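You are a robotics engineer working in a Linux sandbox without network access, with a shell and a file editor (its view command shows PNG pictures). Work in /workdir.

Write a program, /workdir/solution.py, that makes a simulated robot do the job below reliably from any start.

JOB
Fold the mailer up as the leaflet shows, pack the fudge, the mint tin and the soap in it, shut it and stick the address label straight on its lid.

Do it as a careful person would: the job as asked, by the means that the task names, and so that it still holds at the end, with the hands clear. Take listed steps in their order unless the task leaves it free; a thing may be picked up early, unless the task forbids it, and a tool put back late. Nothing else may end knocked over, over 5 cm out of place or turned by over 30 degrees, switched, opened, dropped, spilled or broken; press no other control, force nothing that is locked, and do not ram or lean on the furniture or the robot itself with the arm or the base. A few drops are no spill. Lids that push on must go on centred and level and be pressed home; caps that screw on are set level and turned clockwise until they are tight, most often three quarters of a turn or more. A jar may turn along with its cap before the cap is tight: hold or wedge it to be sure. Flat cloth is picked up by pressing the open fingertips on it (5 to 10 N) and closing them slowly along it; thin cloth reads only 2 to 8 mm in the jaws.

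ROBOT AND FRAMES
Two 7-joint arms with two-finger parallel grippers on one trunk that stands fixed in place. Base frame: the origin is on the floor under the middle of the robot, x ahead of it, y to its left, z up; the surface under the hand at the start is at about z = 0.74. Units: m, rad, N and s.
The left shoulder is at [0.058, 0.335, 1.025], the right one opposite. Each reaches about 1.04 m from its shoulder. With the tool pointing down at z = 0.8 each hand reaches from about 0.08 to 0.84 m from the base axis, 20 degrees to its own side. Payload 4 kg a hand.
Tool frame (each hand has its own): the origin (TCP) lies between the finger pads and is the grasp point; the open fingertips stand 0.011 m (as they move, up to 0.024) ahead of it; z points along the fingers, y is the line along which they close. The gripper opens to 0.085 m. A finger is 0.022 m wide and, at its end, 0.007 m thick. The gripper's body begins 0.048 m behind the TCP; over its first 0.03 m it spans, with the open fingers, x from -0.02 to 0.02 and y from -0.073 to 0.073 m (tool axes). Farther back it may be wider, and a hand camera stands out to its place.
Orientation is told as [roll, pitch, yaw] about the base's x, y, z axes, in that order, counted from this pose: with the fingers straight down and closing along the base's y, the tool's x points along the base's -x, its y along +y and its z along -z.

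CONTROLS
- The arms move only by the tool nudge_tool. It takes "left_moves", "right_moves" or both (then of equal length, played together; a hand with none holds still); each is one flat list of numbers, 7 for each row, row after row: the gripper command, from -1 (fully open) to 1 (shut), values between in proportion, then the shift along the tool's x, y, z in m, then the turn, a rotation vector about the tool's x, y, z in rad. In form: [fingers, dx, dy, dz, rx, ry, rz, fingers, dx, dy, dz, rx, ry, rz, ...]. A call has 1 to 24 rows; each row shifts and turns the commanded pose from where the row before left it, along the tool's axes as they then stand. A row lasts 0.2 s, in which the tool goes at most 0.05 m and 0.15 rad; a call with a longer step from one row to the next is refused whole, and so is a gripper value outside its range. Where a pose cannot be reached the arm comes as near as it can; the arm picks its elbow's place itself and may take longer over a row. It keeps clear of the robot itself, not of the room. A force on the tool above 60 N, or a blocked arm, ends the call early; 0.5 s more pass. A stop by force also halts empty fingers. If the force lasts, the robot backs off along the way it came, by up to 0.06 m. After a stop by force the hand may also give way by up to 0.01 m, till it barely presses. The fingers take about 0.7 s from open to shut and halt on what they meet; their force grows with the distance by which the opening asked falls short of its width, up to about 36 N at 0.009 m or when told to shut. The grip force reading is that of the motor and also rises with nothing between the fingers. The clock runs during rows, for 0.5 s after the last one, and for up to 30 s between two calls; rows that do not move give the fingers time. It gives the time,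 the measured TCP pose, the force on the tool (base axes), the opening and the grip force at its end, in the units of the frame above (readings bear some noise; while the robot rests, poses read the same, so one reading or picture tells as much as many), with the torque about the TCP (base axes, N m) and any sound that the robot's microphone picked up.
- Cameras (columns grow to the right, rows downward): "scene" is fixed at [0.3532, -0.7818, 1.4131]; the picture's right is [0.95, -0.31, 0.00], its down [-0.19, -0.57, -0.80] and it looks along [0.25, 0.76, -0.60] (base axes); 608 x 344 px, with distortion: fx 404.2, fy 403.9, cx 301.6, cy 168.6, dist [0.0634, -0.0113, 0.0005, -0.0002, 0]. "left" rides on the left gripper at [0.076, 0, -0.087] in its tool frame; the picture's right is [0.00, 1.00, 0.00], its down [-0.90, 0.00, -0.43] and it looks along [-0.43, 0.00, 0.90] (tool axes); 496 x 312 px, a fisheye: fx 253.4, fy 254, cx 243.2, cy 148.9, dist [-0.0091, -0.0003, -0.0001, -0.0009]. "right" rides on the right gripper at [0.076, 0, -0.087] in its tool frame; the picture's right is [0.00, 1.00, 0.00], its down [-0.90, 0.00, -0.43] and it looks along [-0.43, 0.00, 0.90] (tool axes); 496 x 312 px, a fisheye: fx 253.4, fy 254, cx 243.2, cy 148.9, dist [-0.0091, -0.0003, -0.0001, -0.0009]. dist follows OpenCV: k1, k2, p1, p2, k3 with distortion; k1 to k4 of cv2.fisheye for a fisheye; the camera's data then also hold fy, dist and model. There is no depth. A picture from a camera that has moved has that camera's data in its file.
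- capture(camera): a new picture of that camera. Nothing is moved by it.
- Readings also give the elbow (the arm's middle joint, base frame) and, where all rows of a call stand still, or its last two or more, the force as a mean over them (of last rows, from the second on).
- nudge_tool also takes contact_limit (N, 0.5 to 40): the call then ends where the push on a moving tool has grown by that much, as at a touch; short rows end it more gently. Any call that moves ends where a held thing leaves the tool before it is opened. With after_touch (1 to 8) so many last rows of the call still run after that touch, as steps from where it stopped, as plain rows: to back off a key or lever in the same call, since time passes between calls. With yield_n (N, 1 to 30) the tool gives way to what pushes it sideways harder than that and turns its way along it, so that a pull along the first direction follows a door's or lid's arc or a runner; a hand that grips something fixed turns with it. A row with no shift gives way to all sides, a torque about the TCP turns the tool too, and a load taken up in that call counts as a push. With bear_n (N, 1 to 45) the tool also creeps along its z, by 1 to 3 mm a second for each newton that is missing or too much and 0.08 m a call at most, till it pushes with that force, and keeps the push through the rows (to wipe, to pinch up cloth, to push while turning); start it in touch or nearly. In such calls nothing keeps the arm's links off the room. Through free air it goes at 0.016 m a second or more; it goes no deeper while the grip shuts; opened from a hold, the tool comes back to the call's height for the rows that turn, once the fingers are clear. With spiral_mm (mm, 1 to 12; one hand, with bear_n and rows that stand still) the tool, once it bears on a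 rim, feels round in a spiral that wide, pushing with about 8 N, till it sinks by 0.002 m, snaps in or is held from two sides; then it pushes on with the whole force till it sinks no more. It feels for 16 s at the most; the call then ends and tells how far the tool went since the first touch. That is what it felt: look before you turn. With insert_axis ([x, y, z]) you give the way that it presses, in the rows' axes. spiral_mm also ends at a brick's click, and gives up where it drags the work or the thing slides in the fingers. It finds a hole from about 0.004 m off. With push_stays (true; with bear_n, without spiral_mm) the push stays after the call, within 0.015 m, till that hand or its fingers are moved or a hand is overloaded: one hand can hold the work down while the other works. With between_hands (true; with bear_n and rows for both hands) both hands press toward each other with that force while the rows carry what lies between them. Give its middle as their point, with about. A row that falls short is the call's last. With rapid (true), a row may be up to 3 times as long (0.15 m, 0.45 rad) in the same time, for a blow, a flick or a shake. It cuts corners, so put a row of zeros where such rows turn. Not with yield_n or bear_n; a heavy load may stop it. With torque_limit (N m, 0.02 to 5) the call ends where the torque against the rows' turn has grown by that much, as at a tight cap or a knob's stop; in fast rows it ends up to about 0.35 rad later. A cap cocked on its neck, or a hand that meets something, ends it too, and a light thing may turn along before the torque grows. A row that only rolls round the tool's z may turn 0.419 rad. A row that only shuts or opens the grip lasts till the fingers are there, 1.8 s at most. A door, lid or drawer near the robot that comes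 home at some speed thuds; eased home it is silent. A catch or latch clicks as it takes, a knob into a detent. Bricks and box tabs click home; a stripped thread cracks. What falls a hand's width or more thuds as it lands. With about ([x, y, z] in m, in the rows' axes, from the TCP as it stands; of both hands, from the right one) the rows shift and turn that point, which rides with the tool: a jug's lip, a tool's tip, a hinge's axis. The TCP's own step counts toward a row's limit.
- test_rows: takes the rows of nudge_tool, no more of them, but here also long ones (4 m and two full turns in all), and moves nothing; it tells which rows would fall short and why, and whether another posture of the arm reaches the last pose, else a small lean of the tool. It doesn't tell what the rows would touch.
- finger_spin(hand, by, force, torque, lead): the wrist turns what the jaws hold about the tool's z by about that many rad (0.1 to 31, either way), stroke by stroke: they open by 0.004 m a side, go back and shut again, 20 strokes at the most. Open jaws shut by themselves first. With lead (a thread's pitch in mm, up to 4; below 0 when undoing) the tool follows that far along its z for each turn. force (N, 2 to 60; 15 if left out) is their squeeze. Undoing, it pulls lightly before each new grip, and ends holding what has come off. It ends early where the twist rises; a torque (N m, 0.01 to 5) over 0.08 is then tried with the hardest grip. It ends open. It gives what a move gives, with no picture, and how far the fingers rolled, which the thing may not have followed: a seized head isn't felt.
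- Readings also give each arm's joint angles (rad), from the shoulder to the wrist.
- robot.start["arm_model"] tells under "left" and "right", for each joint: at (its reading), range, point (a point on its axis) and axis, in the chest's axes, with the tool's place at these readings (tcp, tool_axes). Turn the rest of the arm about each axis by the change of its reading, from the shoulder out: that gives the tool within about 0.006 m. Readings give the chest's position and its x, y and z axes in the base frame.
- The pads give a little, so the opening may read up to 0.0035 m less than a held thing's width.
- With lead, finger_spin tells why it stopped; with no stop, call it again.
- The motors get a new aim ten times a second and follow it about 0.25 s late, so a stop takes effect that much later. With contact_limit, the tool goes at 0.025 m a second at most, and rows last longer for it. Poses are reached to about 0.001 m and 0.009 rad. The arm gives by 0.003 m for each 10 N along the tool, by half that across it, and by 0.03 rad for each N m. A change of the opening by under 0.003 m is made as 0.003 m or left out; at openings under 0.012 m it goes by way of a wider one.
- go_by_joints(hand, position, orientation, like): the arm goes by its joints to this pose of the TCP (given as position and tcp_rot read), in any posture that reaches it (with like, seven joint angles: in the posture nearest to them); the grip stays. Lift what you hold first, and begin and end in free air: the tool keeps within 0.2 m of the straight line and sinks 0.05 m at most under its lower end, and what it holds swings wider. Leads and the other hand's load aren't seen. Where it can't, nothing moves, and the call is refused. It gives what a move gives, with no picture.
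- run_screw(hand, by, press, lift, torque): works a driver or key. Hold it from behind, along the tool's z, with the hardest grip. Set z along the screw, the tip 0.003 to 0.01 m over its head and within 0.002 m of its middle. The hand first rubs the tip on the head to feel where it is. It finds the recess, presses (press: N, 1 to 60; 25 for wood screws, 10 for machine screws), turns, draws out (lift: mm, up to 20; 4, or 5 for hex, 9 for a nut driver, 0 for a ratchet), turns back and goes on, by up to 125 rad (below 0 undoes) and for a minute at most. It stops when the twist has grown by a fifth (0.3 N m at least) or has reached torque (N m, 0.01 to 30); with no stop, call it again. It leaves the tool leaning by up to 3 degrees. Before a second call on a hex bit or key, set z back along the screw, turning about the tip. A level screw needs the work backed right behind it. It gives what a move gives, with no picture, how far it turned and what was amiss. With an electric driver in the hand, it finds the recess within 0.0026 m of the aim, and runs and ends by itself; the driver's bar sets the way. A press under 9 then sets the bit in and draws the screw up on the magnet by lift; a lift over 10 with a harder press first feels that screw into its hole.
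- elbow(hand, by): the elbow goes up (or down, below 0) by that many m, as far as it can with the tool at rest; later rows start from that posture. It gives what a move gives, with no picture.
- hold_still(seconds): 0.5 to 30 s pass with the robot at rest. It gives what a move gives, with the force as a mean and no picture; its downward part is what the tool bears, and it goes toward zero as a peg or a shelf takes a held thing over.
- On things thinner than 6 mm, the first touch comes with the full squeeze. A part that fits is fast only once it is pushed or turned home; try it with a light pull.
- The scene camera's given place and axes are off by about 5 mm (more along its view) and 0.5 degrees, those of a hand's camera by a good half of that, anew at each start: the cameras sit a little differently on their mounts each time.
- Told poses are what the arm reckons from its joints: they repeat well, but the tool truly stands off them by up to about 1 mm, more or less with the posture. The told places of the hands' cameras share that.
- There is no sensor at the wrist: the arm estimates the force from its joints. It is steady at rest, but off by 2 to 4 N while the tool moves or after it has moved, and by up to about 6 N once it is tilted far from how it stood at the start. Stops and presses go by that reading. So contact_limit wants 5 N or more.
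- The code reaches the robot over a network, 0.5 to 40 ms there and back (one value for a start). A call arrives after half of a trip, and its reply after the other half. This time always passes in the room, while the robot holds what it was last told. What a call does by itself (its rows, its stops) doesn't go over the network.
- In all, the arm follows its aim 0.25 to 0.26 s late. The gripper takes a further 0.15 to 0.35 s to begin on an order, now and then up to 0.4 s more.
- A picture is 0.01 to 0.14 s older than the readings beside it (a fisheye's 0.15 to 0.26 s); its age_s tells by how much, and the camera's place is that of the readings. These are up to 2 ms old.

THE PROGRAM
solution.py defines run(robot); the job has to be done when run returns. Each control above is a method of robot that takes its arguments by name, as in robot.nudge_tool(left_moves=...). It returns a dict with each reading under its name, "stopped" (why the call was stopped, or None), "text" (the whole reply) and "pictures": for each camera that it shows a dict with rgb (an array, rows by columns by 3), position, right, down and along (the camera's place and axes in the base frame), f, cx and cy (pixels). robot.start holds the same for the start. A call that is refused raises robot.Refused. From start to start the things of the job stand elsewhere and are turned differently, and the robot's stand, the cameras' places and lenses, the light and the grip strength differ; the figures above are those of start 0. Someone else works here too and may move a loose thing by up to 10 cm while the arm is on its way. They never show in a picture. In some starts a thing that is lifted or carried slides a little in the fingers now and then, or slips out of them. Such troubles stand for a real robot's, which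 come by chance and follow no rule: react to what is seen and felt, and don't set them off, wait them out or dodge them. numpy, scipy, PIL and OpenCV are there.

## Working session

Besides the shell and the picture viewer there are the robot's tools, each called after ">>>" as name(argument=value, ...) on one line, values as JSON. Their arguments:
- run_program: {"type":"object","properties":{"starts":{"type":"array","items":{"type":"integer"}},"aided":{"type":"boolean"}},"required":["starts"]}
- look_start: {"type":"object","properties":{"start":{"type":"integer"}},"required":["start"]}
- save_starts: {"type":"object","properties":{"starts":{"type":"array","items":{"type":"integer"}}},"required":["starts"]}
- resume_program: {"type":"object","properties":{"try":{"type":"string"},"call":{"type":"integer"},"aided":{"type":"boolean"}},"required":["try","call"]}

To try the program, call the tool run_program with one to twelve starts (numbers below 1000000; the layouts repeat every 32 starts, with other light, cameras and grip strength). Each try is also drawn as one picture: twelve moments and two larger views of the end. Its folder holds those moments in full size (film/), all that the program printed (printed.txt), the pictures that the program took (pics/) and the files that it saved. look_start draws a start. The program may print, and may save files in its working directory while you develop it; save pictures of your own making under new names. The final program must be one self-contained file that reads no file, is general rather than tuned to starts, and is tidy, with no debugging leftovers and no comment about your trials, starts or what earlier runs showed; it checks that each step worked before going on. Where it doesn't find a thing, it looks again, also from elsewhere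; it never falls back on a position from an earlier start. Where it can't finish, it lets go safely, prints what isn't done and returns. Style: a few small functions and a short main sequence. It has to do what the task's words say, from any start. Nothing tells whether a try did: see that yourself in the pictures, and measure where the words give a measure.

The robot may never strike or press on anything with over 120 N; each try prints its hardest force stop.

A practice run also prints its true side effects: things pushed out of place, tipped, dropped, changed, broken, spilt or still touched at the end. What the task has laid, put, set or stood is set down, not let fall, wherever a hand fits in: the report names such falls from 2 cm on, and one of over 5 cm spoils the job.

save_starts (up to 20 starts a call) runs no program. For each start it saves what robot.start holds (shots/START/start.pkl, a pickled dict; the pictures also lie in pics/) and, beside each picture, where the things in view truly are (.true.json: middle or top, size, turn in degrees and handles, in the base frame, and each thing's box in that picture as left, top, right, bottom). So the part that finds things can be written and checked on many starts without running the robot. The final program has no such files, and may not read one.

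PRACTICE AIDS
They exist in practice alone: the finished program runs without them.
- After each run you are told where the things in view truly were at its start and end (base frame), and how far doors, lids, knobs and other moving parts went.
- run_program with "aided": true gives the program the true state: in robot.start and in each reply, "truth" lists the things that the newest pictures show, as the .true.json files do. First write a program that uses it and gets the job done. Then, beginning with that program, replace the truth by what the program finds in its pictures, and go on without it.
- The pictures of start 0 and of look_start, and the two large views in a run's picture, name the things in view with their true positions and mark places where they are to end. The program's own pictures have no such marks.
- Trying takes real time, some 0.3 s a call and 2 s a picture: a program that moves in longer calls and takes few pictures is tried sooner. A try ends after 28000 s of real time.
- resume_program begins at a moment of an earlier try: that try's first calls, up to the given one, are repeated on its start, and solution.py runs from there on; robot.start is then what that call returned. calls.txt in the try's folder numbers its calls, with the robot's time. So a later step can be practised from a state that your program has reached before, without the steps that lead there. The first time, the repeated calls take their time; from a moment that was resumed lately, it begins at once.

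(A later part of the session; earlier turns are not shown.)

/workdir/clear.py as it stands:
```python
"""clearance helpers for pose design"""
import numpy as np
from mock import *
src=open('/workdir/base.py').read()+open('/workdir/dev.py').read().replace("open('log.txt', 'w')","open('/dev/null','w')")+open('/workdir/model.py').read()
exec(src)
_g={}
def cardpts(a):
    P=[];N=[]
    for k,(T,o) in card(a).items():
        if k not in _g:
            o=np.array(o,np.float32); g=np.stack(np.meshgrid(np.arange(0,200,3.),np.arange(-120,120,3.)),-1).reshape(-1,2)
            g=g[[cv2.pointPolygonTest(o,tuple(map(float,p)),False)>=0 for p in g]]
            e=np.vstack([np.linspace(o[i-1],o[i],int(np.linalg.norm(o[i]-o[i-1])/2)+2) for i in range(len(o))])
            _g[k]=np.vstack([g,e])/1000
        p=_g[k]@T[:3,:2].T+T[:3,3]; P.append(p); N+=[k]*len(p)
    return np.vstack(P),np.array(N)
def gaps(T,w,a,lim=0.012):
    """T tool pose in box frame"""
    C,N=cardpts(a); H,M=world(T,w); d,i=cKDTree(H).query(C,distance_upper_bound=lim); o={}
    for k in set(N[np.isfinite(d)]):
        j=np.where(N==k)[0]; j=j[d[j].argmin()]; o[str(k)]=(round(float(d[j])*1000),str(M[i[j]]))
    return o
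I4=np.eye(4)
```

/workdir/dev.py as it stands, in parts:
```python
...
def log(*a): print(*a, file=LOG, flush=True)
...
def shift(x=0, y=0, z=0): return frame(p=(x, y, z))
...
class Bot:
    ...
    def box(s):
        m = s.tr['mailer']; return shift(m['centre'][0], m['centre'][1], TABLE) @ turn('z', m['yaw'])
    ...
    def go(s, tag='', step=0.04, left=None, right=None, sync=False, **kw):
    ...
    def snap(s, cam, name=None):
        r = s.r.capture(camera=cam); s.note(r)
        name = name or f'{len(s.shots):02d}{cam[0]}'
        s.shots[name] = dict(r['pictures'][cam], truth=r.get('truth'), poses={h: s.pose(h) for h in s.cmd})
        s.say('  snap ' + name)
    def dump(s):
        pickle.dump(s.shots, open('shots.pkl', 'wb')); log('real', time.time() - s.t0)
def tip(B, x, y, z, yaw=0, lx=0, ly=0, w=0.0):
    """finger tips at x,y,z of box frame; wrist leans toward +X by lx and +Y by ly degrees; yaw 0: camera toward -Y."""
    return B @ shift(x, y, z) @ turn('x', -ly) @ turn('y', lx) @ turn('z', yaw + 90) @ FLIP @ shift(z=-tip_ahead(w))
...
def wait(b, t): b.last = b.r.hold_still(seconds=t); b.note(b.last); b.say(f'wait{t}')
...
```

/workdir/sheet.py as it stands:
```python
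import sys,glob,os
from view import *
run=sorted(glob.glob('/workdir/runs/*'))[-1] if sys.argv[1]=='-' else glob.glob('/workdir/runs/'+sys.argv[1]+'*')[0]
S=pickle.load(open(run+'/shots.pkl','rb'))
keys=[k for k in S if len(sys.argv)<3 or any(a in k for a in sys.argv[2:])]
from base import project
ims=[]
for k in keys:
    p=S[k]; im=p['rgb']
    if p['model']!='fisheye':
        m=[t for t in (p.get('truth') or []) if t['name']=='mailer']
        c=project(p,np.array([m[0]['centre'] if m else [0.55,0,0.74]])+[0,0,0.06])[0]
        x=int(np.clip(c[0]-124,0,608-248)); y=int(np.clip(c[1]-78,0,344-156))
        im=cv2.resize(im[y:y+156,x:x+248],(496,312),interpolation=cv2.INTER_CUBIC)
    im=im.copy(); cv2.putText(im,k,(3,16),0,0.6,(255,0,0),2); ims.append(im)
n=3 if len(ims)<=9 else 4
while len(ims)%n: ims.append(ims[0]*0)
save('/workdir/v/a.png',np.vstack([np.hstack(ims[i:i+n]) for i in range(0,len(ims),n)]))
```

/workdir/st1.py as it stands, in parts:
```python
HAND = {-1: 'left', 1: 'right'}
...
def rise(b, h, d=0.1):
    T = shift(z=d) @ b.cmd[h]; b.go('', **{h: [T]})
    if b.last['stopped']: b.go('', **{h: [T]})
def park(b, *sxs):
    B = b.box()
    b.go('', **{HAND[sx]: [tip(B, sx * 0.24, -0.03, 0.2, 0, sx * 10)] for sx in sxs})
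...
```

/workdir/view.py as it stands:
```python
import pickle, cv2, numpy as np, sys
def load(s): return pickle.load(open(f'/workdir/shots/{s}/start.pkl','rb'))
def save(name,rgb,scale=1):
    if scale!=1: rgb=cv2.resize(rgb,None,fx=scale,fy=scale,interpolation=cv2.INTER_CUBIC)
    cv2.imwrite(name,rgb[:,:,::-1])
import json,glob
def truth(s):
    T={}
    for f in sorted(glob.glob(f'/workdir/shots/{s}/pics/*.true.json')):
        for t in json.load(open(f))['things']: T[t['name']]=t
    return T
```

```bash
cd /workdir && cat > e8.py <<'E'
def run(robot):
    b = Bot(robot); sx = -1
    B = b.box(); h = HAND[sx]; o = HAND[-sx]
    b.cmd[o] = shift(z=-0.0139) @ b.cmd[o]; b.w[h] = 0.036
    P = lambda x, z, w, lean=0: tip(B, sx * (0.0995 + x), np.interp(z, [0.02, 0.05], [0.012, 0]), z, 0, sx * lean, np.interp(lean, [0, 60], [-20, 0]), w=w) @ shift(y=sx * w / 2)
    b.go('r0', **{h: [P(0, np.interp(a, [0, 60], [0.05, 0.06]), 0.036, a) for a in range(55, -1, -5)]})
    b.go('z40', **{h: [P(0, 0.04, 0.036)]})
    rise(b, o, 0.03); b.go('', **{o: [b.cmd[o] @ shift(z=-0.08)]}); park(b, -sx)
    b.go('z22', **{h: [P(0, 0.022, 0.036)]})
    b.go('pinch', **{h: [0.0] + [P(0, 0.022, w) for w in (0.036, 0.03, 0.023, 0.016, 0.009)]})
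    wait(b, 2); b.snap(o)
    b.go('loose', **{h: [0.013]})
    for z in (0.016, 0.012, 0.008, 0.004, 0.0, -0.004, -0.008, -0.012):
        b.go(f'z{z}', **{h: [P(0.002, z, 0.013)]})
        if b.last[h + '_ft_force'][2] > 40: break
    b.snap(h); b.snap(o)
    b.go('pinch', **{h: [0.0]})
    wait(b, 3)
    b.go('open', **{h: [0.04]})
    b.go('up', **{h: [P(0.015, 0.12, 0.04)]})
    b.snap(h); b.snap(o)
    b.dump()
E
./mk st1.py e8.py
```

```text
(no output)
```

>>> resume_program(try="029_start15", call=117, aided=true)

```text
start 15: the program ran to its end; ended at 300 s after 26 calls; force stops 0; side effects: none; picture: runs/030_start15/film.png
truly, at the start (base frame, m): mailer middle [0.496, 0.001, 0.741], turned -93.0 degrees; fudge middle [0.788, 0.176, 0.748], turned -34.0 degrees; mailer inside top [0.5, 0.0, 0.743], turned -93.0 degrees; mint tin middle [0.607, 0.335, 0.748], turned -76.0 degrees; soap middle [0.72, 0.339, 0.748], turned -93.0 degrees; address label middle [0.537, -0.445, 0.816], turned -80.0 degrees; mailer left inner wall middle [0.507, 0.209, 0.741], turned to 0.0 degrees (shut 90.0, open 0.0); mailer left wall top middle [0.505, 0.171, 0.741], turned to 0.0 degrees (shut 90.0, open 0.0); mailer left outer wall middle [0.503, 0.133, 0.741], turned to -0.0 degrees (shut 90.0, open 0.0); mailer left back ear middle [0.594, 0.117, 0.741], turned to 0.0 degrees (shut 90.0, open 0.0); mailer left front ear middle [0.41, 0.126, 0.741], turned to -0.0 degrees (shut 90.0, open 0.0); mailer right front ear middle [0.398, -0.116, 0.741], turned to -0.0 degrees (shut 90.0, open 0.0); mailer right outer wall middle [0.49, -0.132, 0.741], turned to -0.0 degrees (shut 90.0, open 0.0); mailer right wall top middle [0.488, -0.17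, 0.741], turned to 0.0 degrees (shut 90.0, open 0.0); mailer right inner wall middle [0.486, -0.207, 0.741], turned to 0.0 degrees (shut 90.0, open 0.0); mailer left lid wing middle [0.687, 0.104, 0.741], turned to 0.0 degrees (shut 90.0, open 0.0)
truly, at the end (base frame, m): mailer middle [0.521, 0.008, 0.741], turned -93.0 degrees; fudge middle [0.788, 0.176, 0.748], turned -34.0 degrees; mailer inside top [0.525, 0.008, 0.743], turned -93.0 degrees; mint tin middle [0.607, 0.335, 0.748], turned -76.0 degrees; soap middle [0.72, 0.339, 0.748], turned -93.0 degrees; address label middle [0.537, -0.445, 0.816], turned -80.0 degrees; mailer left inner wall middle [0.528, 0.117, 0.811], turned to 82.3 degrees (shut 90.0, open 0.0); mailer left lid wing middle [0.605, 0.116, 0.867], turned to 0.0 degrees (shut 90.0, open 0.0); mailer left wall top middle [0.53, 0.149, 0.799], turned to 31.1 degrees (shut 90.0, open 0.0); mailer left front ear middle [0.49, 0.107, 0.778], turned to 86.1 degrees (shut 90.0, open 0.0); mailer left back ear middle [0.565, 0.102, 0.778], turned to 87.0 degrees (shut 90.0, open 0.0); mailer left outer wall middle [0.529, 0.127, 0.769], turned to 51.6 degrees (shut 90.0, open 0.0); mailer lid middle [0.598, 0.003, 0.867], turned to -0.1 degrees (shut 90.0, open 0.0); mailer front wall middle [0.458, 0.012, 0.775], turned to 81.8 degrees (shut 90.0, open 0.0); mailer tuck flap middle [0.611, 0.002, 0.954], turned to -0.0 degrees (shut 90.0, open 0.0); mailer back wall middle [0.585, 0.004, 0.776], turned to 81.9 degrees (shut 90.0, open 0.0)
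truly, parts that move: mailer left inner wall turns from 90 (shut) to 0 (open) degrees: 0 at the start, 0 to 154.7 on the way, 82.3 at the end; mailer left wall top turns from 90 (shut) to 0 (open) degrees: 0 at the start, 0 to 66.6 on the way, 31.1 at the end; mailer left outer wall turns from 90 (shut) to 0 (open) degrees: -0 at the start, -0 to 90.4 on the way, 51.6 at the end; mailer left back ear turns from 90 (shut) to 0 (open) degrees: 0 at the start, 0 to 90 on the way, 87 at the end; mailer left front ear turns from 90 (shut) to 0 (open) degrees: -0 at the start, -0 to 90.5 on the way, 86.1 at the end; mailer right front ear turns from 90 (shut) to 0 (open) degrees: -0 at the start, -0 to 93.2 on the way, 92.9 at the end; mailer right outer wall turns from 90 (shut) to 0 (open) degrees: -0 at the start, -0 to -0 on the way, 0 at the end; mailer right wall top turns from 90 (shut) to 0 (open) degrees: 0 at the start, 0 to 0 on the way, 0 at the end
```

```bash
cd /workdir && ./lg | tail -32; python3 sheet.py -
```

```text
r0 t270 l:e0.8,0.2,0.4 F-1,2,3 w37 | (0.517, 0.002, -93.0, 0) B=83 F=82 Lbe=90 Lfe=90 Li=128 Lo=90 Lt=4 Rbe=88 Rfe=93
z40 t270 l:e0.1,0.3,0.2 F-2,2,3 w37 Li=135
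z22 t277 l:e0.5,-0.1,1.5 F-0,1,6 w37 | (0.519, 0.002, -94.0, 0) Li=132 Lt=19
pinch t280 l:e0.0,-0.0,-1.0 F-2,-3,-1 w9 | (0.519, 0.001, -93.0, 1) Li=122 Lt=58
wait2 t282 | (0.52, 0.001, -93.0, 1) Li=120 Lt=59
  snap 00r t282
loose t283 l:e0.3,0.1,-0.8 F-1,-0,0 w14 | (0.52, 0.004, -93.0, 0) Lt=54
z0.016 t285 l:e0.4,0.1,-0.8 F1,-2,1 w14 | (0.52, 0.004, -94.0, 0) Li=124 Lt=51
z0.012 t286 l:e0.2,-0.3,-0.5 F-2,1,2 w13 | (0.52, 0.003, -93.0, 0) Li=121 Lt=55
z0.008 t287 l:e0.6,-0.5,2.6 F-3,1,7 w13
z0.004 t288 l:e0.7,-0.6,6.2 F-4,2,14 w13 Li=120 Lt=57
z0.0 t289 l:e0.7,-0.7,9.5 F-3,2,19 w13 Li=115 Lt=62
z-0.004 t289 l:e0.8,-0.8,13.1 F-5,4,27 w13 Li=112 Lt=65
z-0.008 t290 l:e0.8,-0.9,16.8 F-6,6,35 w13 Li=110 Lt=67
   >> stopped in row 1 (left hand): the held thing left the tool; the commanded pose is now the measured one
z-0.012 t292 l:e1.1,0.8,22.0 F-1,1,5 w14 | (0.521, 0.005, -94.0, 0) Li=117 Lt=58
  snap 01l t292
  snap 02r t292
pinch t294 l:e0.9,-0.4,0.2 F-2,0,4 w10 | (0.522, 0.002, -94.0, 0) Li=120 Lt=60
wait3 t297 | (0.522, 0.002, -93.0, 0)
open t299 l:e0.8,-0.7,0.8 F0,0,2 w40 | (0.522, 0.001, -93.0, 0) Li=115 Lt=51
up t300 l:e-0.6,-0.6,-2.3 F-0,-1,-0 w40 | (0.521, 0.008, -93.0, 0) B=82 Lbe=87 Lfe=86 Li=82 Lo=52 Lt=31
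  snap 03l t300
  snap 04r t300
real 42.93586182594299
```

```bash
cd /workdir && cut -c1-90 runs/030*/calls.txt | sed -n 117,130p; cat > e8.py <<'E'
def run(robot):
    b = Bot(robot); sx = -1
    B = b.box(); h = HAND[sx]; o = HAND[-sx]
    b.w[h] = 0.013
    Q = lambda z, w: tip(B, 0.086, 0, z + 0.011, -90, 75, 0, w=w)
    b.go('', right=[0.072, Q(0.13, 0.072) @ shift(z=-0.05), Q(0.085, 0.072) @ shift(z=-0.05), Q(0.085, 0.072)])
    b.go('on', right=[Q(0.0645, 0.072)], step=0.005)
    b.snap(o)
    b.go('pull', right=[0.062, Q(0.063, 0.062), 0.052, Q(0.061, 0.052), 0.046])
    b.snap(o)
    P = b.cmd[h]
    for z in (0.008, 0.012, 0.016, 0.02, 0.024, 0.028):
        b.go(f'z{z}', **{h: [shift(z=-z) @ P]})
        if b.last[h + '_ft_force'][2] > 40: break
    b.snap(h); b.snap(o)
    b.go('pinch', **{h: [0.0]})
    wait(b, 3)
    b.go('open', **{h: [0.04]})
    b.go('up', **{h: [shift(z=0.1) @ P]})
    b.snap(h); b.snap(o)
    b.dump()
E
./mk st1.py e8.py; python3 - <<'E'
from clear import *
for w,z,A in((.072,.0645,82),(.046,.061,91)): print(gaps(tip(I4, 0.086, 0, z + 0.011, -90, 75, 0, w=w),w,dict(F=A,B=A,Rfe=90,Rbe=90)))
E
```

```text
117 266.8 s capture
118 269.8 s nudge_tool
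119 270.5 s nudge_tool
120 271.3 s nudge_tool
121 273.1 s nudge_tool
122 274.9 s nudge_tool
123 276.6 s nudge_tool
124 279.5 s nudge_tool
125 282.0 s hold_still
126 282.0 s capture
127 283.1 s nudge_tool
128 284.9 s nudge_tool
129 286.3 s nudge_tool
130 287.1 s nudge_tool
{'Rbe': (1, 'pad'), 'Rfe': (1, 'pad'), 'Rw': (6, 'link')}
{'Rbe': (1, 'pad'), 'Rfe': (1, 'pad'), 'Rw': (1, 'link')}
```

>>> resume_program(try="030_start15", call=127, aided=true)

```text
start 15: the program ran to its end; ended at 309 s after 19 calls; force stops 0; side effects: post box right front ear is still touched; post box right back ear is still touched; picture: runs/031_start15/film.png
truly, at the start (base frame, m): mailer middle [0.496, 0.001, 0.741], turned -93.0 degrees; fudge middle [0.788, 0.176, 0.748], turned -34.0 degrees; mailer inside top [0.5, 0.0, 0.743], turned -93.0 degrees; mint tin middle [0.607, 0.335, 0.748], turned -76.0 degrees; soap middle [0.72, 0.339, 0.748], turned -93.0 degrees; address label middle [0.537, -0.445, 0.816], turned -80.0 degrees; mailer left inner wall middle [0.507, 0.209, 0.741], turned to 0.0 degrees (shut 90.0, open 0.0); mailer left wall top middle [0.505, 0.171, 0.741], turned to 0.0 degrees (shut 90.0, open 0.0); mailer left outer wall middle [0.503, 0.133, 0.741], turned to -0.0 degrees (shut 90.0, open 0.0); mailer left back ear middle [0.594, 0.117, 0.741], turned to 0.0 degrees (shut 90.0, open 0.0); mailer left front ear middle [0.41, 0.126, 0.741], turned to -0.0 degrees (shut 90.0, open 0.0); mailer right front ear middle [0.398, -0.116, 0.741], turned to -0.0 degrees (shut 90.0, open 0.0); mailer right outer wall middle [0.49, -0.132, 0.741], turned to -0.0 degrees (shut 90.0, open 0.0); mailer right wall top middle [0.488,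 -0.17, 0.741], turned to 0.0 degrees (shut 90.0, open 0.0); mailer right inner wall middle [0.486, -0.207, 0.741], turned to 0.0 degrees (shut 90.0, open 0.0); mailer left lid wing middle [0.687, 0.104, 0.741], turned to 0.0 degrees (shut 90.0, open 0.0)
truly, at the end (base frame, m): mailer middle [0.52, 0.004, 0.741], turned -94.0 degrees; fudge middle [0.788, 0.176, 0.748], turned -34.0 degrees; mailer inside top [0.524, 0.004, 0.743], turned -94.0 degrees; mint tin middle [0.607, 0.335, 0.748], turned -76.0 degrees; soap middle [0.72, 0.339, 0.748], turned -93.0 degrees; address label middle [0.537, -0.445, 0.816], turned -80.0 degrees; mailer right back ear middle [0.551, -0.097, 0.778], turned to 81.6 degrees (shut 90.0, open 0.0); mailer right front ear middle [0.477, -0.091, 0.778], turned to 84.1 degrees (shut 90.0, open 0.0); mailer left inner wall middle [0.527, 0.112, 0.811], turned to 80.9 degrees (shut 90.0, open 0.0); mailer left lid wing middle [0.602, 0.112, 0.867], turned to 0.0 degrees (shut 90.0, open 0.0); mailer right outer wall middle [0.512, -0.129, 0.742], turned to 0.1 degrees (shut 90.0, open 0.0); mailer right lid wing middle [0.588, -0.113, 0.867], turned to 0.0 degrees (shut 90.0, open 0.0); mailer left wall top middle [0.529, 0.145, 0.799], turned to 33.2 degrees (shut 90.0, open 0.0); mailer right wall top middle [0.509, -0.167, 0.742], turned to -0.0 degrees (shut 90.0, open 0.0); mailer left front ear middle [0.489, 0.103, 0.778], turned to 86.3 degrees (shut 90.0, open 0.0); mailer left back ear middle [0.563, 0.098, 0.778], turned to 86.6 degrees (shut 90.0, open 0.0)
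truly, parts that move: mailer left inner wall turns from 90 (shut) to 0 (open) degrees: 0 at the start, 0 to 135.4 on the way, 80.9 at the end; mailer left wall top turns from 90 (shut) to 0 (open) degrees: 0 at the start, 0 to 69.7 on the way, 33.2 at the end; mailer left outer wall turns from 90 (shut) to 0 (open) degrees: -0 at the start, -0 to 90.4 on the way, 90.4 at the end; mailer left back ear turns from 90 (shut) to 0 (open) degrees: 0 at the start, 0 to 90.1 on the way, 86.6 at the end; mailer left front ear turns from 90 (shut) to 0 (open) degrees: -0 at the start, -0 to 90.1 on the way, 86.3 at the end; mailer right front ear turns from 90 (shut) to 0 (open) degrees: -0 at the start, -0 to 93.4 on the way, 84.1 at the end; mailer right outer wall turns from 90 (shut) to 0 (open) degrees: -0 at the start, -0 to 0.1 on the way, 0.1 at the end; mailer right wall top turns from 90 (shut) to 0 (open) degrees: 0 at the start, 0 to 0 on the way, -0 at the end
```

```bash
cd /workdir && ./lg | tail -32; python3 sheet.py -
```

```text
on t291 r:e0.7,-0.4,3.7 F1,-2,8 w73 | (0.52, 0.004, -93.0, 0) Lbe=90 Lfe=90 Li=120 Lo=90 Lt=54 Rbe=88 Rfe=93
  snap 00r t291
pull t294 r:e0.1,-0.5,1.8 F2,-2,4 w46 Rbe=83 Rfe=85
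  snap 01r t294
z0.008 t296 l:e0.6,0.1,0.6 F0,-2,2 w14
z0.012 t297 l:e0.0,1.3,1.5 F-1,1,3 w10 | (0.52, 0.003, -93.0, 0) Li=122 Lt=57
   >> stopped in row 1 (left hand): the held thing left the tool; the commanded pose is now the measured one
z0.016 t298 l:e-0.5,0.0,5.3 F0,1,3 w13 Li=121 Lt=55
z0.02 t299 l:e-0.1,-0.3,8.4 F-3,3,18 w13 Li=116 Lt=60
z0.024 t299 l:e0.0,-0.6,11.8 F-6,5,26 w13 Li=112 Lt=65
z0.028 t300 l:e0.1,-0.7,15.5 F-6,6,31 w13 Li=109 Lt=67
  snap 02l t300
  snap 03r t300
pinch t302 l:e0.3,0.6,15.4 F-8,4,30 w10 | (0.52, 0.003, -94.0, 0) Li=112 Lt=68
wait3 t305 | (0.52, 0.002, -94.0, 0) Li=110 Lt=70
open t307 l:e1.5,0.2,16.7 F-2,0,5 w40 | (0.521, 0.002, -94.0, 0) Li=107 Lt=59
up t308 l:e-0.4,-0.6,0.2 F-1,-2,-1 w40 | (0.52, 0.004, -94.0, 0) Lbe=87 Lfe=86 Li=81 Lt=33 Rbe=82 Rfe=84
  snap 04l t308
  snap 05r t308
real 33.58966875076294
```

View /workdir/v/a.png

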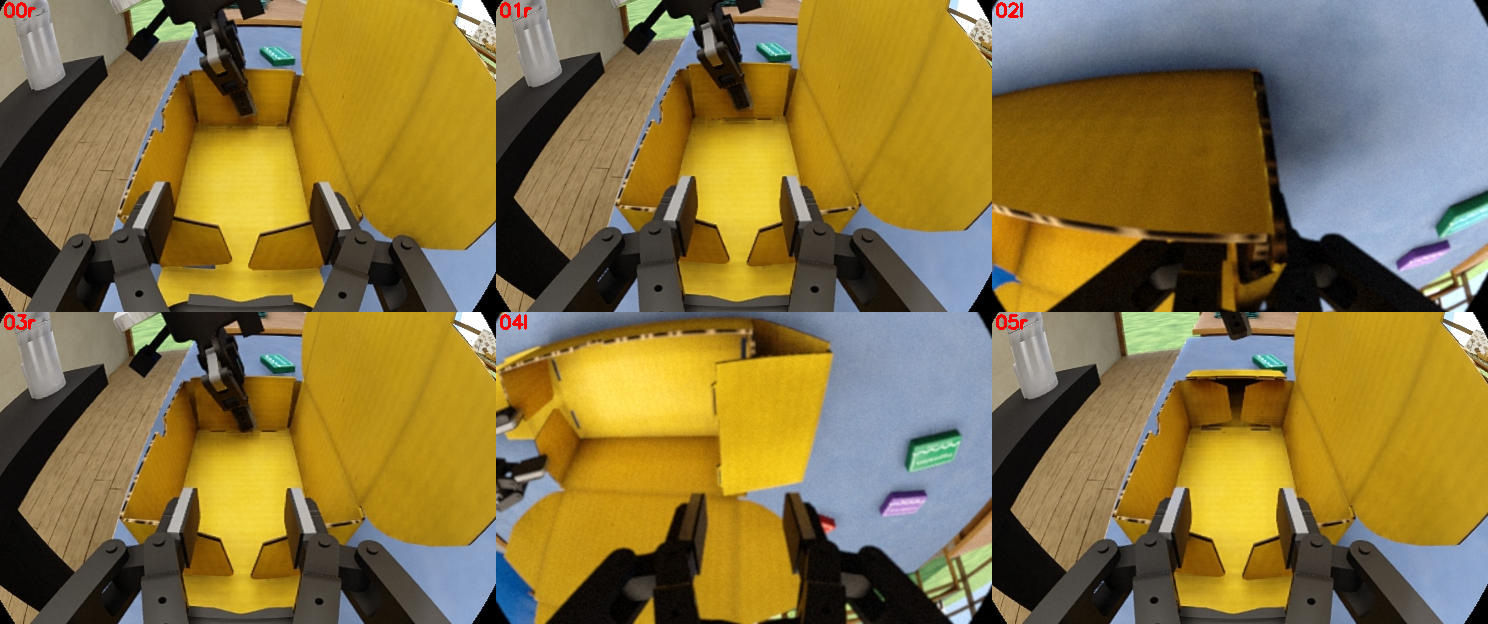

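```bash
cd /workdir && tail -22 runs/019*/solution.py; cat runs/019*/log.txt | head -40; for r in 017 018; do tail -12 runs/$r*/solution.py; done; grep -A32 -m1 'hold' runs/017*/log.txt | cut -c1-140
```

```text
    A = lambda a: P(0.0983 + 0.1412 * np.cos(rad(a)) + 0.0085, 0.1412 * np.sin(rad(a)), lean=(90 - a) / 3) @ shift(z=0.025)
    b.go('s1', step=0.015, **{h: [A(a) for a in range(30, 71, 10)]})
    b.go('s2', step=0.015, **{h: [A(80), A(90), P(0.102, 0.11)]})
    b.snap(h)
    b.go('s3', step=0.015, **{h: [P(0.078, 0.1), P(0.062, 0.074)]})
    b.snap(h)
    b.go('s4', step=0.01, **{h: [P(0.062, 0.042)]})
    b.snap(h)
    for w in (0.033, 0.021): b.go(f'w{w}', **{h: [w, P(0.102 - w, 0.042, w)]})
    b.go('pinch', **{h: [0.009, P(0.0902, 0.042, 0.009), 0.0]})
    wait(b, 3)
    b.snap(h)
    b.go('open', **{h: [0.04]})
    rise(b, h, 0.06); park(b, sx); b.snap(h); rise(b, HAND[-sx]); park(b, -sx)
def run(robot):
    b = Bot(robot)
    park(b, -1, 1)
    front(b); back(b)
    drag(b, 'right', shift(0.52, 0, TABLE) @ turn('z', -90))
    ears(b, -1); ears(b, 1)
    side(b, -1)
    b.dump()
hold t7 l:e0.1,0.5,12.3 F-6,7,23 w0 | (0.497, 0.0, -93.0, 0)
lifted t14 r:e-2.4,-0.2,0.4 F-3,-0,1 w0 | (0.506, -0.001, -93.0, 0) F=81
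off t15 r:e-0.5,-0.5,0.3 F1,0,-1 w0 F=38
up t19 r:e-2.1,-0.8,-0.4 F-4,-0,-2 w0 | (0.506, -0.001, -93.0, 2) B=2 F=87
over t21 r:e-3.6,0.2,2.2 F-7,-1,4 w0 | (0.506, -0.001, -93.0, 0) B=0 F=137 Lfe=-4 Rfe=-4
wait8 t29 Lfe=-7 Rfe=-7
back t31 r:e-0.7,0.0,0.5 F1,-0,-0 w0 F=81 Lfe=-1 Rfe=-1
hold t45 r:e-0.1,0.6,9.5 F-5,-4,17 w0 | (0.501, 0.002, -94.0, 0)
lifted t50 l:e0.1,-0.6,7.4 F-3,3,10 w0 | (0.502, 0.002, -94.0, 0) Lbe=90
off t51 l:e-0.5,0.8,0.1 F-0,0,0 w0 Lbe=43
pre t54 l:e-0.3,0.7,-0.1 F-1,1,-1 w25
at t55 l:e0.1,1.4,2.0 F-0,5,3 w25
grip t57 l:e-0.0,0.4,-0.5 F-2,1,-1 w3 | (0.503, 0.003, -94.0, 0)
a90 t64 l:e1.1,1.5,0.3 F1,2,0 w3 | (0.505, 0.004, -94.0, 0) B=89 Lbe=-2
a146 t67 l:e1.3,1.3,3.0 F4,3,3 w4 | (0.504, 0.004, -94.0, 1) B=141 Lbe=-15
wait8 t75 | (0.503, 0.004, -95.0, 2) B=143 Lbe=-17
ret t78 l:e-0.3,0.8,0.6 F0,2,-0 w3 | (0.498, 0.007, -98.0, 2) B=82 Lbe=4 Lo=2
open t80 l:e-0.2,0.6,-0.5 F0,2,-0 w40 | (0.498, 0.007, -98.0, 0) Lo=0
out t81 l:e-0.4,1.0,0.2 F1,4,-2 w40
hold t92 r:e-1.0,1.2,4.4 F-0,0,4 w72
drag t93 r:e-2.5,3.1,4.6 F-4,2,7 w70 | (0.515, 0.002, -94.0, 0) B=80
hold t102 r:e0.1,0.5,11.2 F-5,-4,22 w41
e30 t109 l:e-0.4,0.9,-0.2 F-3,3,-1 w0 | (0.516, 0.002, -94.0, 0) Lfe=36
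e90 t110 l:e-0.2,0.4,0.4 F-0,4,-1 w0 Lfe=87
e150 t112 l:e-0.4,-0.1,-0.2 F2,2,-2 w0 F=72 Lfe=154
wait8 t121
rel t123 l:e-0.4,1.0,0.0 F-0,-0,-4 w0 Lfe=90
e30 t127 l:e0.2,0.7,-0.1 F1,2,-2 w0 Lbe=34
e90 t129 l:e-0.5,0.8,-0.2 F2,3,-1 w0 Lbe=85
e150 t131 l:e-0.6,0.6,0.3 F-3,3,-1 w0 B=70 Lbe=150
wait8 t139
rel t142 l:e-0.8,1.3,0.5 F-0,1,-1 w0 Lbe=89
  snap 00l t143
   >> stopped in row 3 (right hand): the held thing left the tool; the commanded pose is now the measured one
hold t154 l:e0.3,0.3,11.0 F-5,5,22 w41
e30 t159 r:e-1.2,0.3,-0.6 F-2,-1,-0 w0 F=80 Rfe=35
e90 t161 r:e-0.8,0.1,-0.1 F1,-4,-1 w0 Rfe=87
e150 t163 r:e-0.9,1.0,-0.2 F3,-2,0 w0 F=72 Rfe=158
wait8 t171
rel t173 r:e-1.1,0.3,-0.8 F2,-1,-0 w0 Rfe=93
def side(b, sx):
    B = b.box(); h = HAND[sx]
    hold(b, HAND[-sx], tip(B, sx * 0.02, -0.005, 0, 0, -sx * 25, -10), 0.0, z=0.007, push=0.015)
    flip(b, h, B @ sideH(sx) @ shift(0.0725), 0, 0.0687, 90 * sx, 0.007)
    b.snap(h)
def run(robot):
    b = Bot(robot)
    park(b, -1, 1)
    front(b); back(b); ears(b, -1); ears(b, 1)
    b.snap('left'); b.snap('right')
    side(b, -1)
    b.dump()
    for w in (0.033, 0.021): b.go(f'w{w}', **{h: [w, P(0.102 - w, 0.042, w)]})
    b.go('pinch', **{h: [0.009, P(0.0902, 0.042, 0.009), 0.0]})
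    wait(b, 3)
    b.snap(h)
    b.go('open', **{h: [0.04]})
    rise(b, h, 0.06); park(b, sx); b.snap(h); rise(b, HAND[-sx]); park(b, -sx)
def run(robot):
    b = Bot(robot)
    drag(b, 'right', shift(0.52, 0, TABLE) @ turn('z', -90))
    ears(b, -1); ears(b, 1)
    side(b, -1)
    b.dump()
hold t7 l:e0.5,0.4,12.3 F-5,6,22 w0 | (0.497, 0.0, -93.0, 0)
lifted t14 r:e-1.8,-0.4,-0.7 F-4,-1,2 w0 | (0.505, 0.0, -93.0, 0) F=82
off t15 r:e-1.1,-0.2,0.7 F0,0,0 w0 F=38
up t18 r:e-1.6,-0.3,-0.9 F-4,-1,-2 w0 | (0.505, 0.0, -93.0, 3) B=3 F=87
over t20 r:e-5.0,0.3,5.3 F-11,-2,10 w0 | (0.505, 0.0, -93.0, 0) B=0 F=142 Lfe=-13 Rfe=-13
wait8 t29 F=145 Lfe=-24 Rfe=-24
back t31 r:e-1.1,-0.1,0.3 F-0,1,-0 w0 F=86 Rfe=-10
hold t46 r:e0.4,0.3,9.5 F-4,-4,16 w0 | (0.501, 0.002, -93.0, 0)
lifted t52 l:e-0.4,0.1,6.9 F-5,3,14 w0 | (0.502, 0.002, -93.0, 0) Lbe=88
off t52 l:e-0.0,1.1,-0.4 F-1,-0,-1 w0 Lbe=42
pre t55 l:e-0.0,0.4,-1.3 F-2,2,-2 w25
at t57 l:e0.8,1.7,1.2 F2,6,3 w25
grip t58 l:e-0.6,-1.2,-0.2 F1,0,-0 w3 Lbe=44
a90 t66 l:e-0.4,0.4,-0.6 F2,1,1 w3 | (0.499, 0.006, -96.0, 0) B=89 Lbe=1 Lfe=-10
a155 t68 l:e2.1,1.4,3.5 F4,3,9 w8 | (0.497, 0.005, -95.0, 0) B=142 Lbe=-15
wait8 t77 | (0.496, 0.004, -95.0, 4) B=146 Lbe=-22 Lo=4
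ret t80 l:e0.9,0.7,0.5 F0,3,1 w3 | (0.493, 0.01, -100.0, 4) B=91 Lbe=5 Lt=2
open t81 l:e0.0,1.1,-1.7 F1,1,-2 w40 | (0.493, 0.011, -100.0, 0) B=85 Lo=0
out t82 l:e-0.7,0.5,-1.7 F0,2,-2 w40
hold t94 r:e0.8,0.9,11.2 F-3,-4,20 w52 Rbe=-9
e90 t100 l:e-0.0,1.2,0.1 F1,4,-1 w0 B=88 Lbe=85
e150 t102 l:e-0.1,0.9,-0.2 F-2,3,-0 w0 B=75 Lbe=147
wait8 t111 | (0.494, 0.011, -100.0, 0)
rel t113 l:e-0.0,-0.2,-0.9 F-1,1,-2 w0
e90 t119 l:e1.9,3.6,0.7 F-2,11,0 w0 | (0.51, -0.004, -112.0, 0) F=96 Lbe=86 Lfe=22
e150 t122 l:e6.5,9.0,0.9 F4,19,1 w0 | (0.501, -0.024, -108.0, 0) F=92 Lfe=86
wait8 t131
rel t133 l:e-0.3,0.7,0.2 F1,0,-3 w0 | (0.501, -0.024, -109.0, 0) F=86 Lfe=49
  snap 00l t135 | (0.502, -0.024, -109.0, 0)
   >> stopped in row 3 (right hand): the held thing left the tool; the commanded pose is now the measured one
hold t144 l:e0.8,-0.0,10.7 F-5,3,21 w52 | (0.501, -0.023, -109.0, 0)
e90 t150 r:e-0.8,0.2,1.1 F2,-2,-0 w0 B=92 Rbe=86
e150 t152 r:e-0.4,-0.1,1.1 F-3,-2,-2 w0 B=74 Rbe=147
```

```bash
cd /workdir && cat >> st1.py <<'E'
def clamp(b, sx):
    B = b.box(); h = HAND[sx]
    Q = lambda z, y=0.008: tip(B, sx * 0.095, y, z, 0, 0, -25)
    b.go('', **{h: [0.04, Q(0.13, -0.02), Q(0.09, -0.01), Q(0.09, -0.01), Q(0.022)]})
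    b.go('clamp', **{h: [0.0]})
    b.go('pressed', step=0.005, **{h: [Q(0.003)]})
E
cat > e8.py <<'E'
def run(robot):
    b = Bot(robot); sx = -1
    B = b.box(); h = HAND[sx]; o = HAND[-sx]
    b.go('', left=[0.025])
    clamp(b, 1)
    b.snap(o); b.snap('scene')
    b.go('pinch', left=[0.0]); wait(b, 1)
    b.go('loose', left=[0.013])
    P = b.cmd[h]
    for z in (0.008, 0.012, 0.016, 0.02, 0.024, 0.028):
        b.go(f'z{z}', **{h: [shift(z=-z) @ P]})
        if b.last[h + '_ft_force'][2] > 40: break
    b.snap(h); b.snap(o)
    b.go('pinch', **{h: [0.0]})
    wait(b, 3)
    b.go('open', **{h: [0.04]})
    b.go('up', **{h: [shift(z=0.1) @ P]})
    b.snap(h); b.snap(o)
    b.dump()
E
./mk st1.py e8.py; python3 mock.py .52 .004 -93; python3 - <<'E'
from clear import *
for w,z,A in((.04,.022,82),(0.003,.022,82),(.003,.012,91),(.003,.008,91)): print(gaps(tip(I4, 0.095, 0.008, z, 0, 0, -25),w,dict(F=A,B=A,Rfe=90,Rbe=90)))
E
```

```text
time 17.899999999999995
{'Rfe': (10, 'body')}
{'Rbe': (1, 'pad'), 'Rfe': (0, 'pad')}
{'Ro': (6, 'pad'), 'Rbe': (0, 'pad'), 'base': (6, 'pad'), 'Rfe': (1, 'pad')}
{'Ro': (3, 'pad'), 'Rbe': (0, 'pad'), 'base': (2, 'pad'), 'Rfe': (0, 'pad')}
```

>>> resume_program(try="030_start15", call=127, aided=true)

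```text
start 15: the program ran to its end; ended at 311 s after 23 calls; force stops 0; side effects: post box right front ear is still touched; post box right back ear is still touched; picture: runs/032_start15/film.png
truly, at the start (base frame, m): mailer middle [0.496, 0.001, 0.741], turned -93.0 degrees; fudge middle [0.788, 0.176, 0.748], turned -34.0 degrees; mailer inside top [0.5, 0.0, 0.743], turned -93.0 degrees; mint tin middle [0.607, 0.335, 0.748], turned -76.0 degrees; soap middle [0.72, 0.339, 0.748], turned -93.0 degrees; address label middle [0.537, -0.445, 0.816], turned -80.0 degrees; mailer left inner wall middle [0.507, 0.209, 0.741], turned to 0.0 degrees (shut 90.0, open 0.0); mailer left wall top middle [0.505, 0.171, 0.741], turned to 0.0 degrees (shut 90.0, open 0.0); mailer left outer wall middle [0.503, 0.133, 0.741], turned to -0.0 degrees (shut 90.0, open 0.0); mailer left back ear middle [0.594, 0.117, 0.741], turned to 0.0 degrees (shut 90.0, open 0.0); mailer left front ear middle [0.41, 0.126, 0.741], turned to -0.0 degrees (shut 90.0, open 0.0); mailer right front ear middle [0.398, -0.116, 0.741], turned to -0.0 degrees (shut 90.0, open 0.0); mailer right outer wall middle [0.49, -0.132, 0.741], turned to -0.0 degrees (shut 90.0, open 0.0); mailer right wall top middle [0.488, -0.17, 0.741], turned to 0.0 degrees (shut 90.0, open 0.0); mailer right inner wall middle [0.486, -0.207, 0.741], turned to 0.0 degrees (shut 90.0, open 0.0); mailer left lid wing middle [0.687, 0.104, 0.741], turned to 0.0 degrees (shut 90.0, open 0.0)
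truly, at the end (base frame, m): mailer middle [0.521, 0.008, 0.741], turned -93.0 degrees; fudge middle [0.788, 0.176, 0.748], turned -34.0 degrees; mailer inside top [0.525, 0.007, 0.743], turned -93.0 degrees; mint tin middle [0.607, 0.335, 0.748], turned -76.0 degrees; soap middle [0.72, 0.339, 0.748], turned -93.0 degrees; address label middle [0.537, -0.445, 0.816], turned -80.0 degrees; mailer right front ear middle [0.483, -0.084, 0.775], turned to 92.5 degrees (shut 90.0, open 0.0); mailer right back ear middle [0.548, -0.088, 0.774], turned to 92.4 degrees (shut 90.0, open 0.0); mailer right outer wall middle [0.514, -0.125, 0.742], turned to 0.0 degrees (shut 90.0, open 0.0); mailer left lid wing middle [0.585, 0.117, 0.868], turned to -1.4 degrees (shut 90.0, open 0.0); mailer left wall top middle [0.527, 0.103, 0.812], turned to 67.4 degrees (shut 90.0, open 0.0); mailer right wall top middle [0.512, -0.163, 0.742], turned to -0.0 degrees (shut 90.0, open 0.0); mailer left inner wall middle [0.527, 0.097, 0.779], turned to 108.4 degrees (shut 90.0, open 0.0); mailer lid middle [0.578, 0.004, 0.868], turned to -0.3 degrees (shut 90.0, open 0.0); mailer left outer wall middle [0.527, 0.106, 0.776], turned to 89.9 degrees (shut 90.0, open 0.0); mailer front wall middle [0.462, 0.011, 0.776], turned to 88.4 degrees (shut 90.0, open 0.0)
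truly, parts that move: mailer left inner wall turns from 90 (shut) to 0 (open) degrees: 0 at the start, 0 to 124.1 on the way, 108.4 at the end; mailer left wall top turns from 90 (shut) to 0 (open) degrees: 0 at the start, 0 to 70.1 on the way, 67.4 at the end; mailer left outer wall turns from 90 (shut) to 0 (open) degrees: -0 at the start, -0 to 90.4 on the way, 89.9 at the end; mailer left back ear turns from 90 (shut) to 0 (open) degrees: 0 at the start, 0 to 89.9 on the way, 89.5 at the end; mailer left front ear turns from 90 (shut) to 0 (open) degrees: -0 at the start, -0 to 90.1 on the way, 89.6 at the end; mailer right front ear turns from 90 (shut) to 0 (open) degrees: -0 at the start, -0 to 93 on the way, 92.5 at the end; mailer right outer wall turns from 90 (shut) to 0 (open) degrees: -0 at the start, -0 to 0.1 on the way, 0 at the end; mailer right wall top turns from 90 (shut) to 0 (open) degrees: 0 at the start, 0 to 0 on the way, -0 at the end
```

```bash
cd /workdir && ./lg | tail -32; python3 sheet.py -
```

```text
clamp t289 r:e-0.3,0.1,0.3 F-1,1,1 w3 | (0.519, 0.009, -94.0, 0) F=82 Lbe=90 Lfe=90 Li=120 Lo=90 Lt=42 Rbe=90 Rfe=90
pressed t291 r:e-0.2,2.3,9.3 F-7,-1,16 w3 | (0.521, 0.009, -93.0, 0) Lw=-3 Rbe=92 Rfe=92
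  snap 00r t291 B=91 F=87
  snap 01s t291
pinch t293 l:e1.1,5.4,0.3 F-2,7,1 w11 | (0.521, 0.008, -93.0, 0) Li=124 Lt=53
wait1 t294 Li=122 Lt=58
loose t296 l:e0.9,5.3,0.5 F-2,-1,-0 w14 Lt=54
z0.008 t298 l:e1.0,3.9,1.4 F1,3,3 w13 Li=124 Lt=52
z0.012 t299 l:e0.8,3.5,2.1 F1,4,8 w14
z0.016 t300 l:e0.8,3.5,5.7 F0,6,14 w14
z0.02 t300 l:e0.9,3.4,9.2 F-1,7,20 w14 Li=122
z0.024 t301 l:e1.0,3.2,12.6 F-3,8,27 w14 Li=118 Lt=58
z0.028 t302 l:e1.1,3.2,15.7 F-5,10,33 w15 Li=108 Lt=67 Lw=-2
  snap 02l t302
  snap 03r t302
pinch t304 l:e1.4,5.4,15.5 F-7,12,34 w10 Li=112 Lt=68
wait3 t307 F=88
open t308 l:e1.6,3.8,15.1 F-5,12,31 w40 Li=109 Lt=70
up t311 l:e-0.2,-0.4,-0.5 F0,-1,-0 w40 Lt=67
  snap 04l t311
  snap 05r t311
real 48.804502964019775
```

View /workdir/v/a.png

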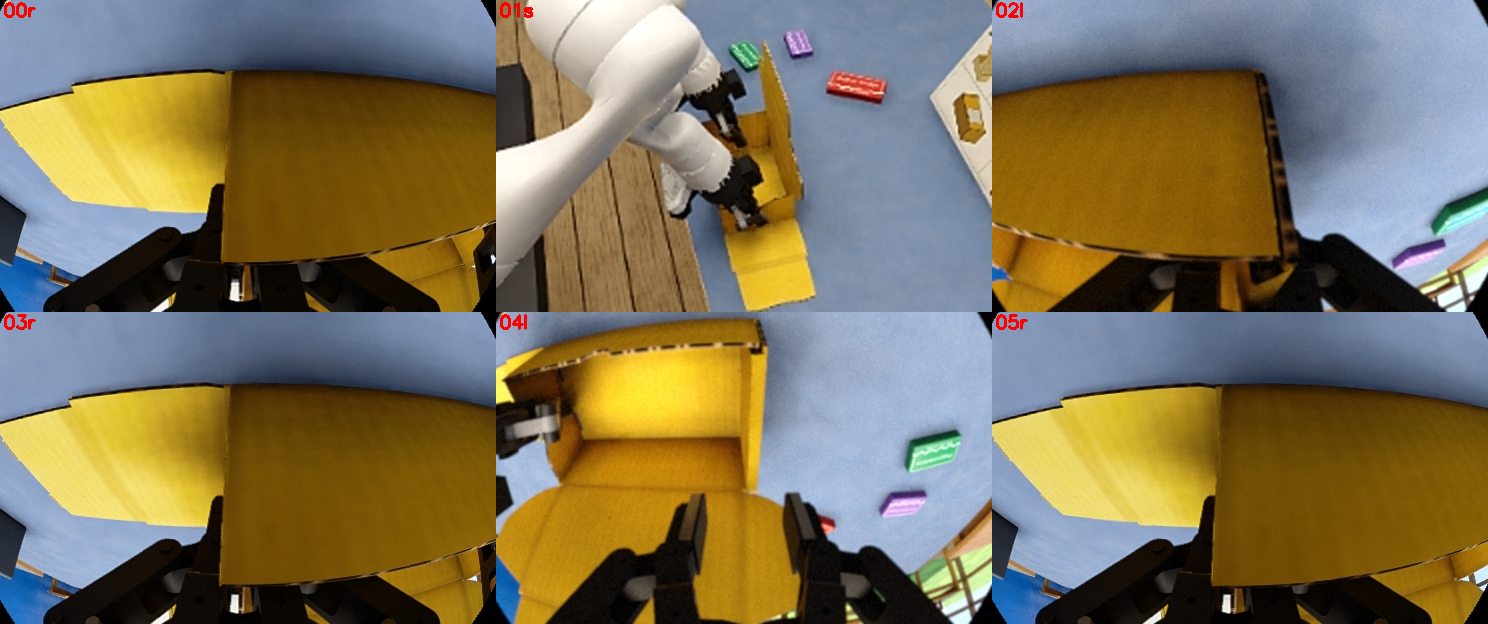

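```bash
cd /workdir && tail -3 runs/032*/calls.txt; cat > e8.py <<'E'
def run(robot):
    b = Bot(robot); sx = -1
    B = b.box(); h = HAND[sx]; o = HAND[-sx]
    P = lambda z: tip(B, sx * 0.093, 0, z, 0, 0, -12)
    b.go('', left=[0.0, P(0.11), P(0.085)])
    for z in (0.076, 0.072, 0.068, 0.064, 0.06, 0.056, 0.052, 0.048):
        b.go(f'z{z}', **{h: [P(z)]})
        if b.last[h + '_ft_force'][2] > 40: break
    log(b.last['text']); log(list(b.last))
    b.go('up', **{h: [P(0.12)]})
    b.go('open', right=[0.04]); rise(b, 'right'); park(b, 1)
    b.snap(h); b.snap(o); wait(b, 10)
    b.dump()
E
./mk st1.py e8.py
```

```text
148 310.6 s nudge_tool
149 310.6 s capture
150 310.7 s capture
```

>>> resume_program(try="032_start15", call=150, aided=true)

```text
start 15: the program ran to its end; ended at 335 s after 16 calls; force stops 0; side effects: none; picture: runs/033_start15/film.png
truly, at the start (base frame, m): mailer middle [0.496, 0.001, 0.741], turned -93.0 degrees; fudge middle [0.788, 0.176, 0.748], turned -34.0 degrees; mailer inside top [0.5, 0.0, 0.743], turned -93.0 degrees; mint tin middle [0.607, 0.335, 0.748], turned -76.0 degrees; soap middle [0.72, 0.339, 0.748], turned -93.0 degrees; address label middle [0.537, -0.445, 0.816], turned -80.0 degrees; mailer left inner wall middle [0.507, 0.209, 0.741], turned to 0.0 degrees (shut 90.0, open 0.0); mailer left wall top middle [0.505, 0.171, 0.741], turned to 0.0 degrees (shut 90.0, open 0.0); mailer left outer wall middle [0.503, 0.133, 0.741], turned to -0.0 degrees (shut 90.0, open 0.0); mailer left back ear middle [0.594, 0.117, 0.741], turned to 0.0 degrees (shut 90.0, open 0.0); mailer left front ear middle [0.41, 0.126, 0.741], turned to -0.0 degrees (shut 90.0, open 0.0); mailer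 right front ear middle [0.398, -0.116, 0.741], turned to -0.0 degrees (shut 90.0, open 0.0); mailer right outer wall middle [0.49, -0.132, 0.741], turned to -0.0 degrees (shut 90.0, open 0.0); mailer right wall top middle [0.488, -0.17, 0.741], turned to 0.0 degrees (shut 90.0, open 0.0); mailer right inner wall middle [0.486, -0.207, 0.741], turned to 0.0 degrees (shut 90.0, open 0.0); mailer left lid wing middle [0.687, 0.104, 0.741], turned to 0.0 degrees (shut 90.0, open 0.0)
truly, at the end (base frame, m): mailer middle [0.523, 0.009, 0.741], turned -94.0 degrees; fudge middle [0.788, 0.176, 0.748], turned -34.0 degrees; mailer inside top [0.527, 0.009, 0.743], turned -94.0 degrees; mint tin middle [0.607, 0.335, 0.748], turned -76.0 degrees; soap middle [0.72, 0.339, 0.748], turned -93.0 degrees; address label middle [0.537, -0.445, 0.816], turned -80.0 degrees; mailer left inner wall middle [0.529, 0.117, 0.809], turned to 81.6 degrees (shut 90.0, open 0.0); mailer left lid wing middle [0.605, 0.117, 0.867], turned to -1.4 degrees (shut 90.0, open 0.0); mailer left wall top middle [0.531, 0.15, 0.799], turned to 35.1 degrees (shut 90.0, open 0.0); mailer left front ear middle [0.491, 0.106, 0.778], turned to 89.6 degrees (shut 90.0, open 0.0); mailer left back ear middle [0.565, 0.102, 0.778], turned to 88.9 degrees (shut 90.0, open 0.0); mailer left outer wall middle [0.53, 0.129, 0.769], turned to 51.7 degrees (shut 90.0, open 0.0); mailer lid middle [0.597, 0.005, 0.867], turned to -0.3 degrees (shut 90.0, open 0.0); mailer tuck flap middle [0.609, 0.004, 0.954], turned to -0.0 degrees (shut 90.0, open 0.0); mailer front wall middle [0.459, 0.013, 0.775], turned to 81.8 degrees (shut 90.0, open 0.0); mailer back wall middle [0.586, 0.005, 0.776], turned to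 82.9 degrees (shut 90.0, open 0.0)
truly, parts that move: mailer left inner wall turns from 90 (shut) to 0 (open) degrees: 0 at the start, 0 to 124.1 on the way, 81.6 at the end; mailer left wall top turns from 90 (shut) to 0 (open) degrees: 0 at the start, 0 to 75.2 on the way, 35.1 at the end; mailer left outer wall turns from 90 (shut) to 0 (open) degrees: -0 at the start, -0 to 90.4 on the way, 51.7 at the end; mailer left back ear turns from 90 (shut) to 0 (open) degrees: 0 at the start, 0 to 90.1 on the way, 88.9 at the end; mailer left front ear turns from 90 (shut) to 0 (open) degrees: -0 at the start, -0 to 90.1 on the way, 89.6 at the end; mailer right front ear turns from 90 (shut) to 0 (open) degrees: -0 at the start, -0 to 93 on the way, 90.8 at the end; mailer right outer wall turns from 90 (shut) to 0 (open) degrees: -0 at the start, -0 to 0.1 on the way, 0 at the end; mailer right wall top turns from 90 (shut) to 0 (open) degrees: 0 at the start, 0 to 0 on the way, -0 at the end
```

```bash
cd /workdir && ./lg | cut -c1-400 | tail -42; python3 sheet.py -
```

```text
z0.076 t314 l:e-0.3,-0.0,0.8 F-1,0,1 w0 | (0.522, 0.008, -93.0, 0) B=91 F=88 Lfe=90 Li=105 Lo=90 Lt=67 Lw=-1 Rbe=92 Rfe=92
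z0.072 t315 l:e-0.1,-1.8,3.1 F-1,0,5 w0 Li=104
z0.068 t315 l:e0.8,-2.5,6.6 F-0,-2,11 w0 Li=103
z0.064 t316 l:e0.8,-2.6,10.2 F-2,-1,17 w0 Li=101 Lt=69
z0.06 t317 l:e0.6,-2.9,13.4 F-2,1,23 w0 Li=99 Lt=73
z0.056 t318 l:e0.6,-2.9,17.2 F-4,1,31 w0
z0.052 t318 l:e0.6,-2.9,21.0 F-6,2,38 w0 Li=97 Lt=74
z0.048 t319 l:e0.8,-2.9,24.8 F-8,3,44 w0 Lt=75
time_s: 319.1
left_position: [0.5216, 0.0982, 0.8365]
left_tcp_rot: [-0.003, -0.215, -0.051]
left_ft_force: [-7.5, 3.4, 43.5]
left_ft_torque: [0.28, 0.43, -0.24]
left_opening: 0.0
left_grip_force: 15.3
left_joint angles: [-0.166, 1.068, -1.299, 1.747, 1.321, 1.213, 1.684]
left_elbow: [0.419, 0.3999, 1.233]
right_position: [0.5122, -0.0851, 0.7724]
right_tcp_rot: [0.007, -0.445, -0.077]
right_ft_force: [-2.3, -2.0, 12.7]
right_ft_torque: [0.09, -0.22, 0.03]
right_opening: 0.0032
right_grip_force: 16.9
right_joint angles: [0.194, 0.881, -0.71, 1.974, 1.604, 0.789, 1.038]
right_elbow: [0.3769, -0.2749, 1.2959]
left joints allow a turn about the tool's z of: [1.396, -6.283]
chest position: [-0.001, -0.0002, 1.0248]
chest axes: [[1.0, 0.0, 0.0011], [0.0, 1.0, 0.0001], [-0.0011, -0.0001, 1.0]]
['stopped', 'text', 'time_s', 'left_position', 'left_tcp_rot', 'left_ft_force', 'left_ft_torque', 'left_opening', 'left_grip_force', 'left_joint angles', 'left_elbow', 'right_position', 'right_tcp_rot', 'right_ft_force', 'right_ft_torque', 'right_opening', 'right_grip_force', 'right_joint angles', 'right_elbow', "left joints allow a turn about the tool's z of", 'chest position', 'chest axes', 'tru
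up t320 l:e0.1,-0.1,0.0 F-1,0,-0 w0 | (0.521, 0.008, -93.0, 0) Li=92 Lo=88 Lt=52
open t322 r:e0.9,0.1,-0.4 F-1,-0,-1 w40 | (0.523, 0.009, -94.0, 0) B=83 F=82 Li=82 Lt=35 Rbe=89 Rfe=91
  snap 00l t325 Lo=52
  snap 01r t325 Lbe=89
wait10 t335
real 25.713634967803955
```

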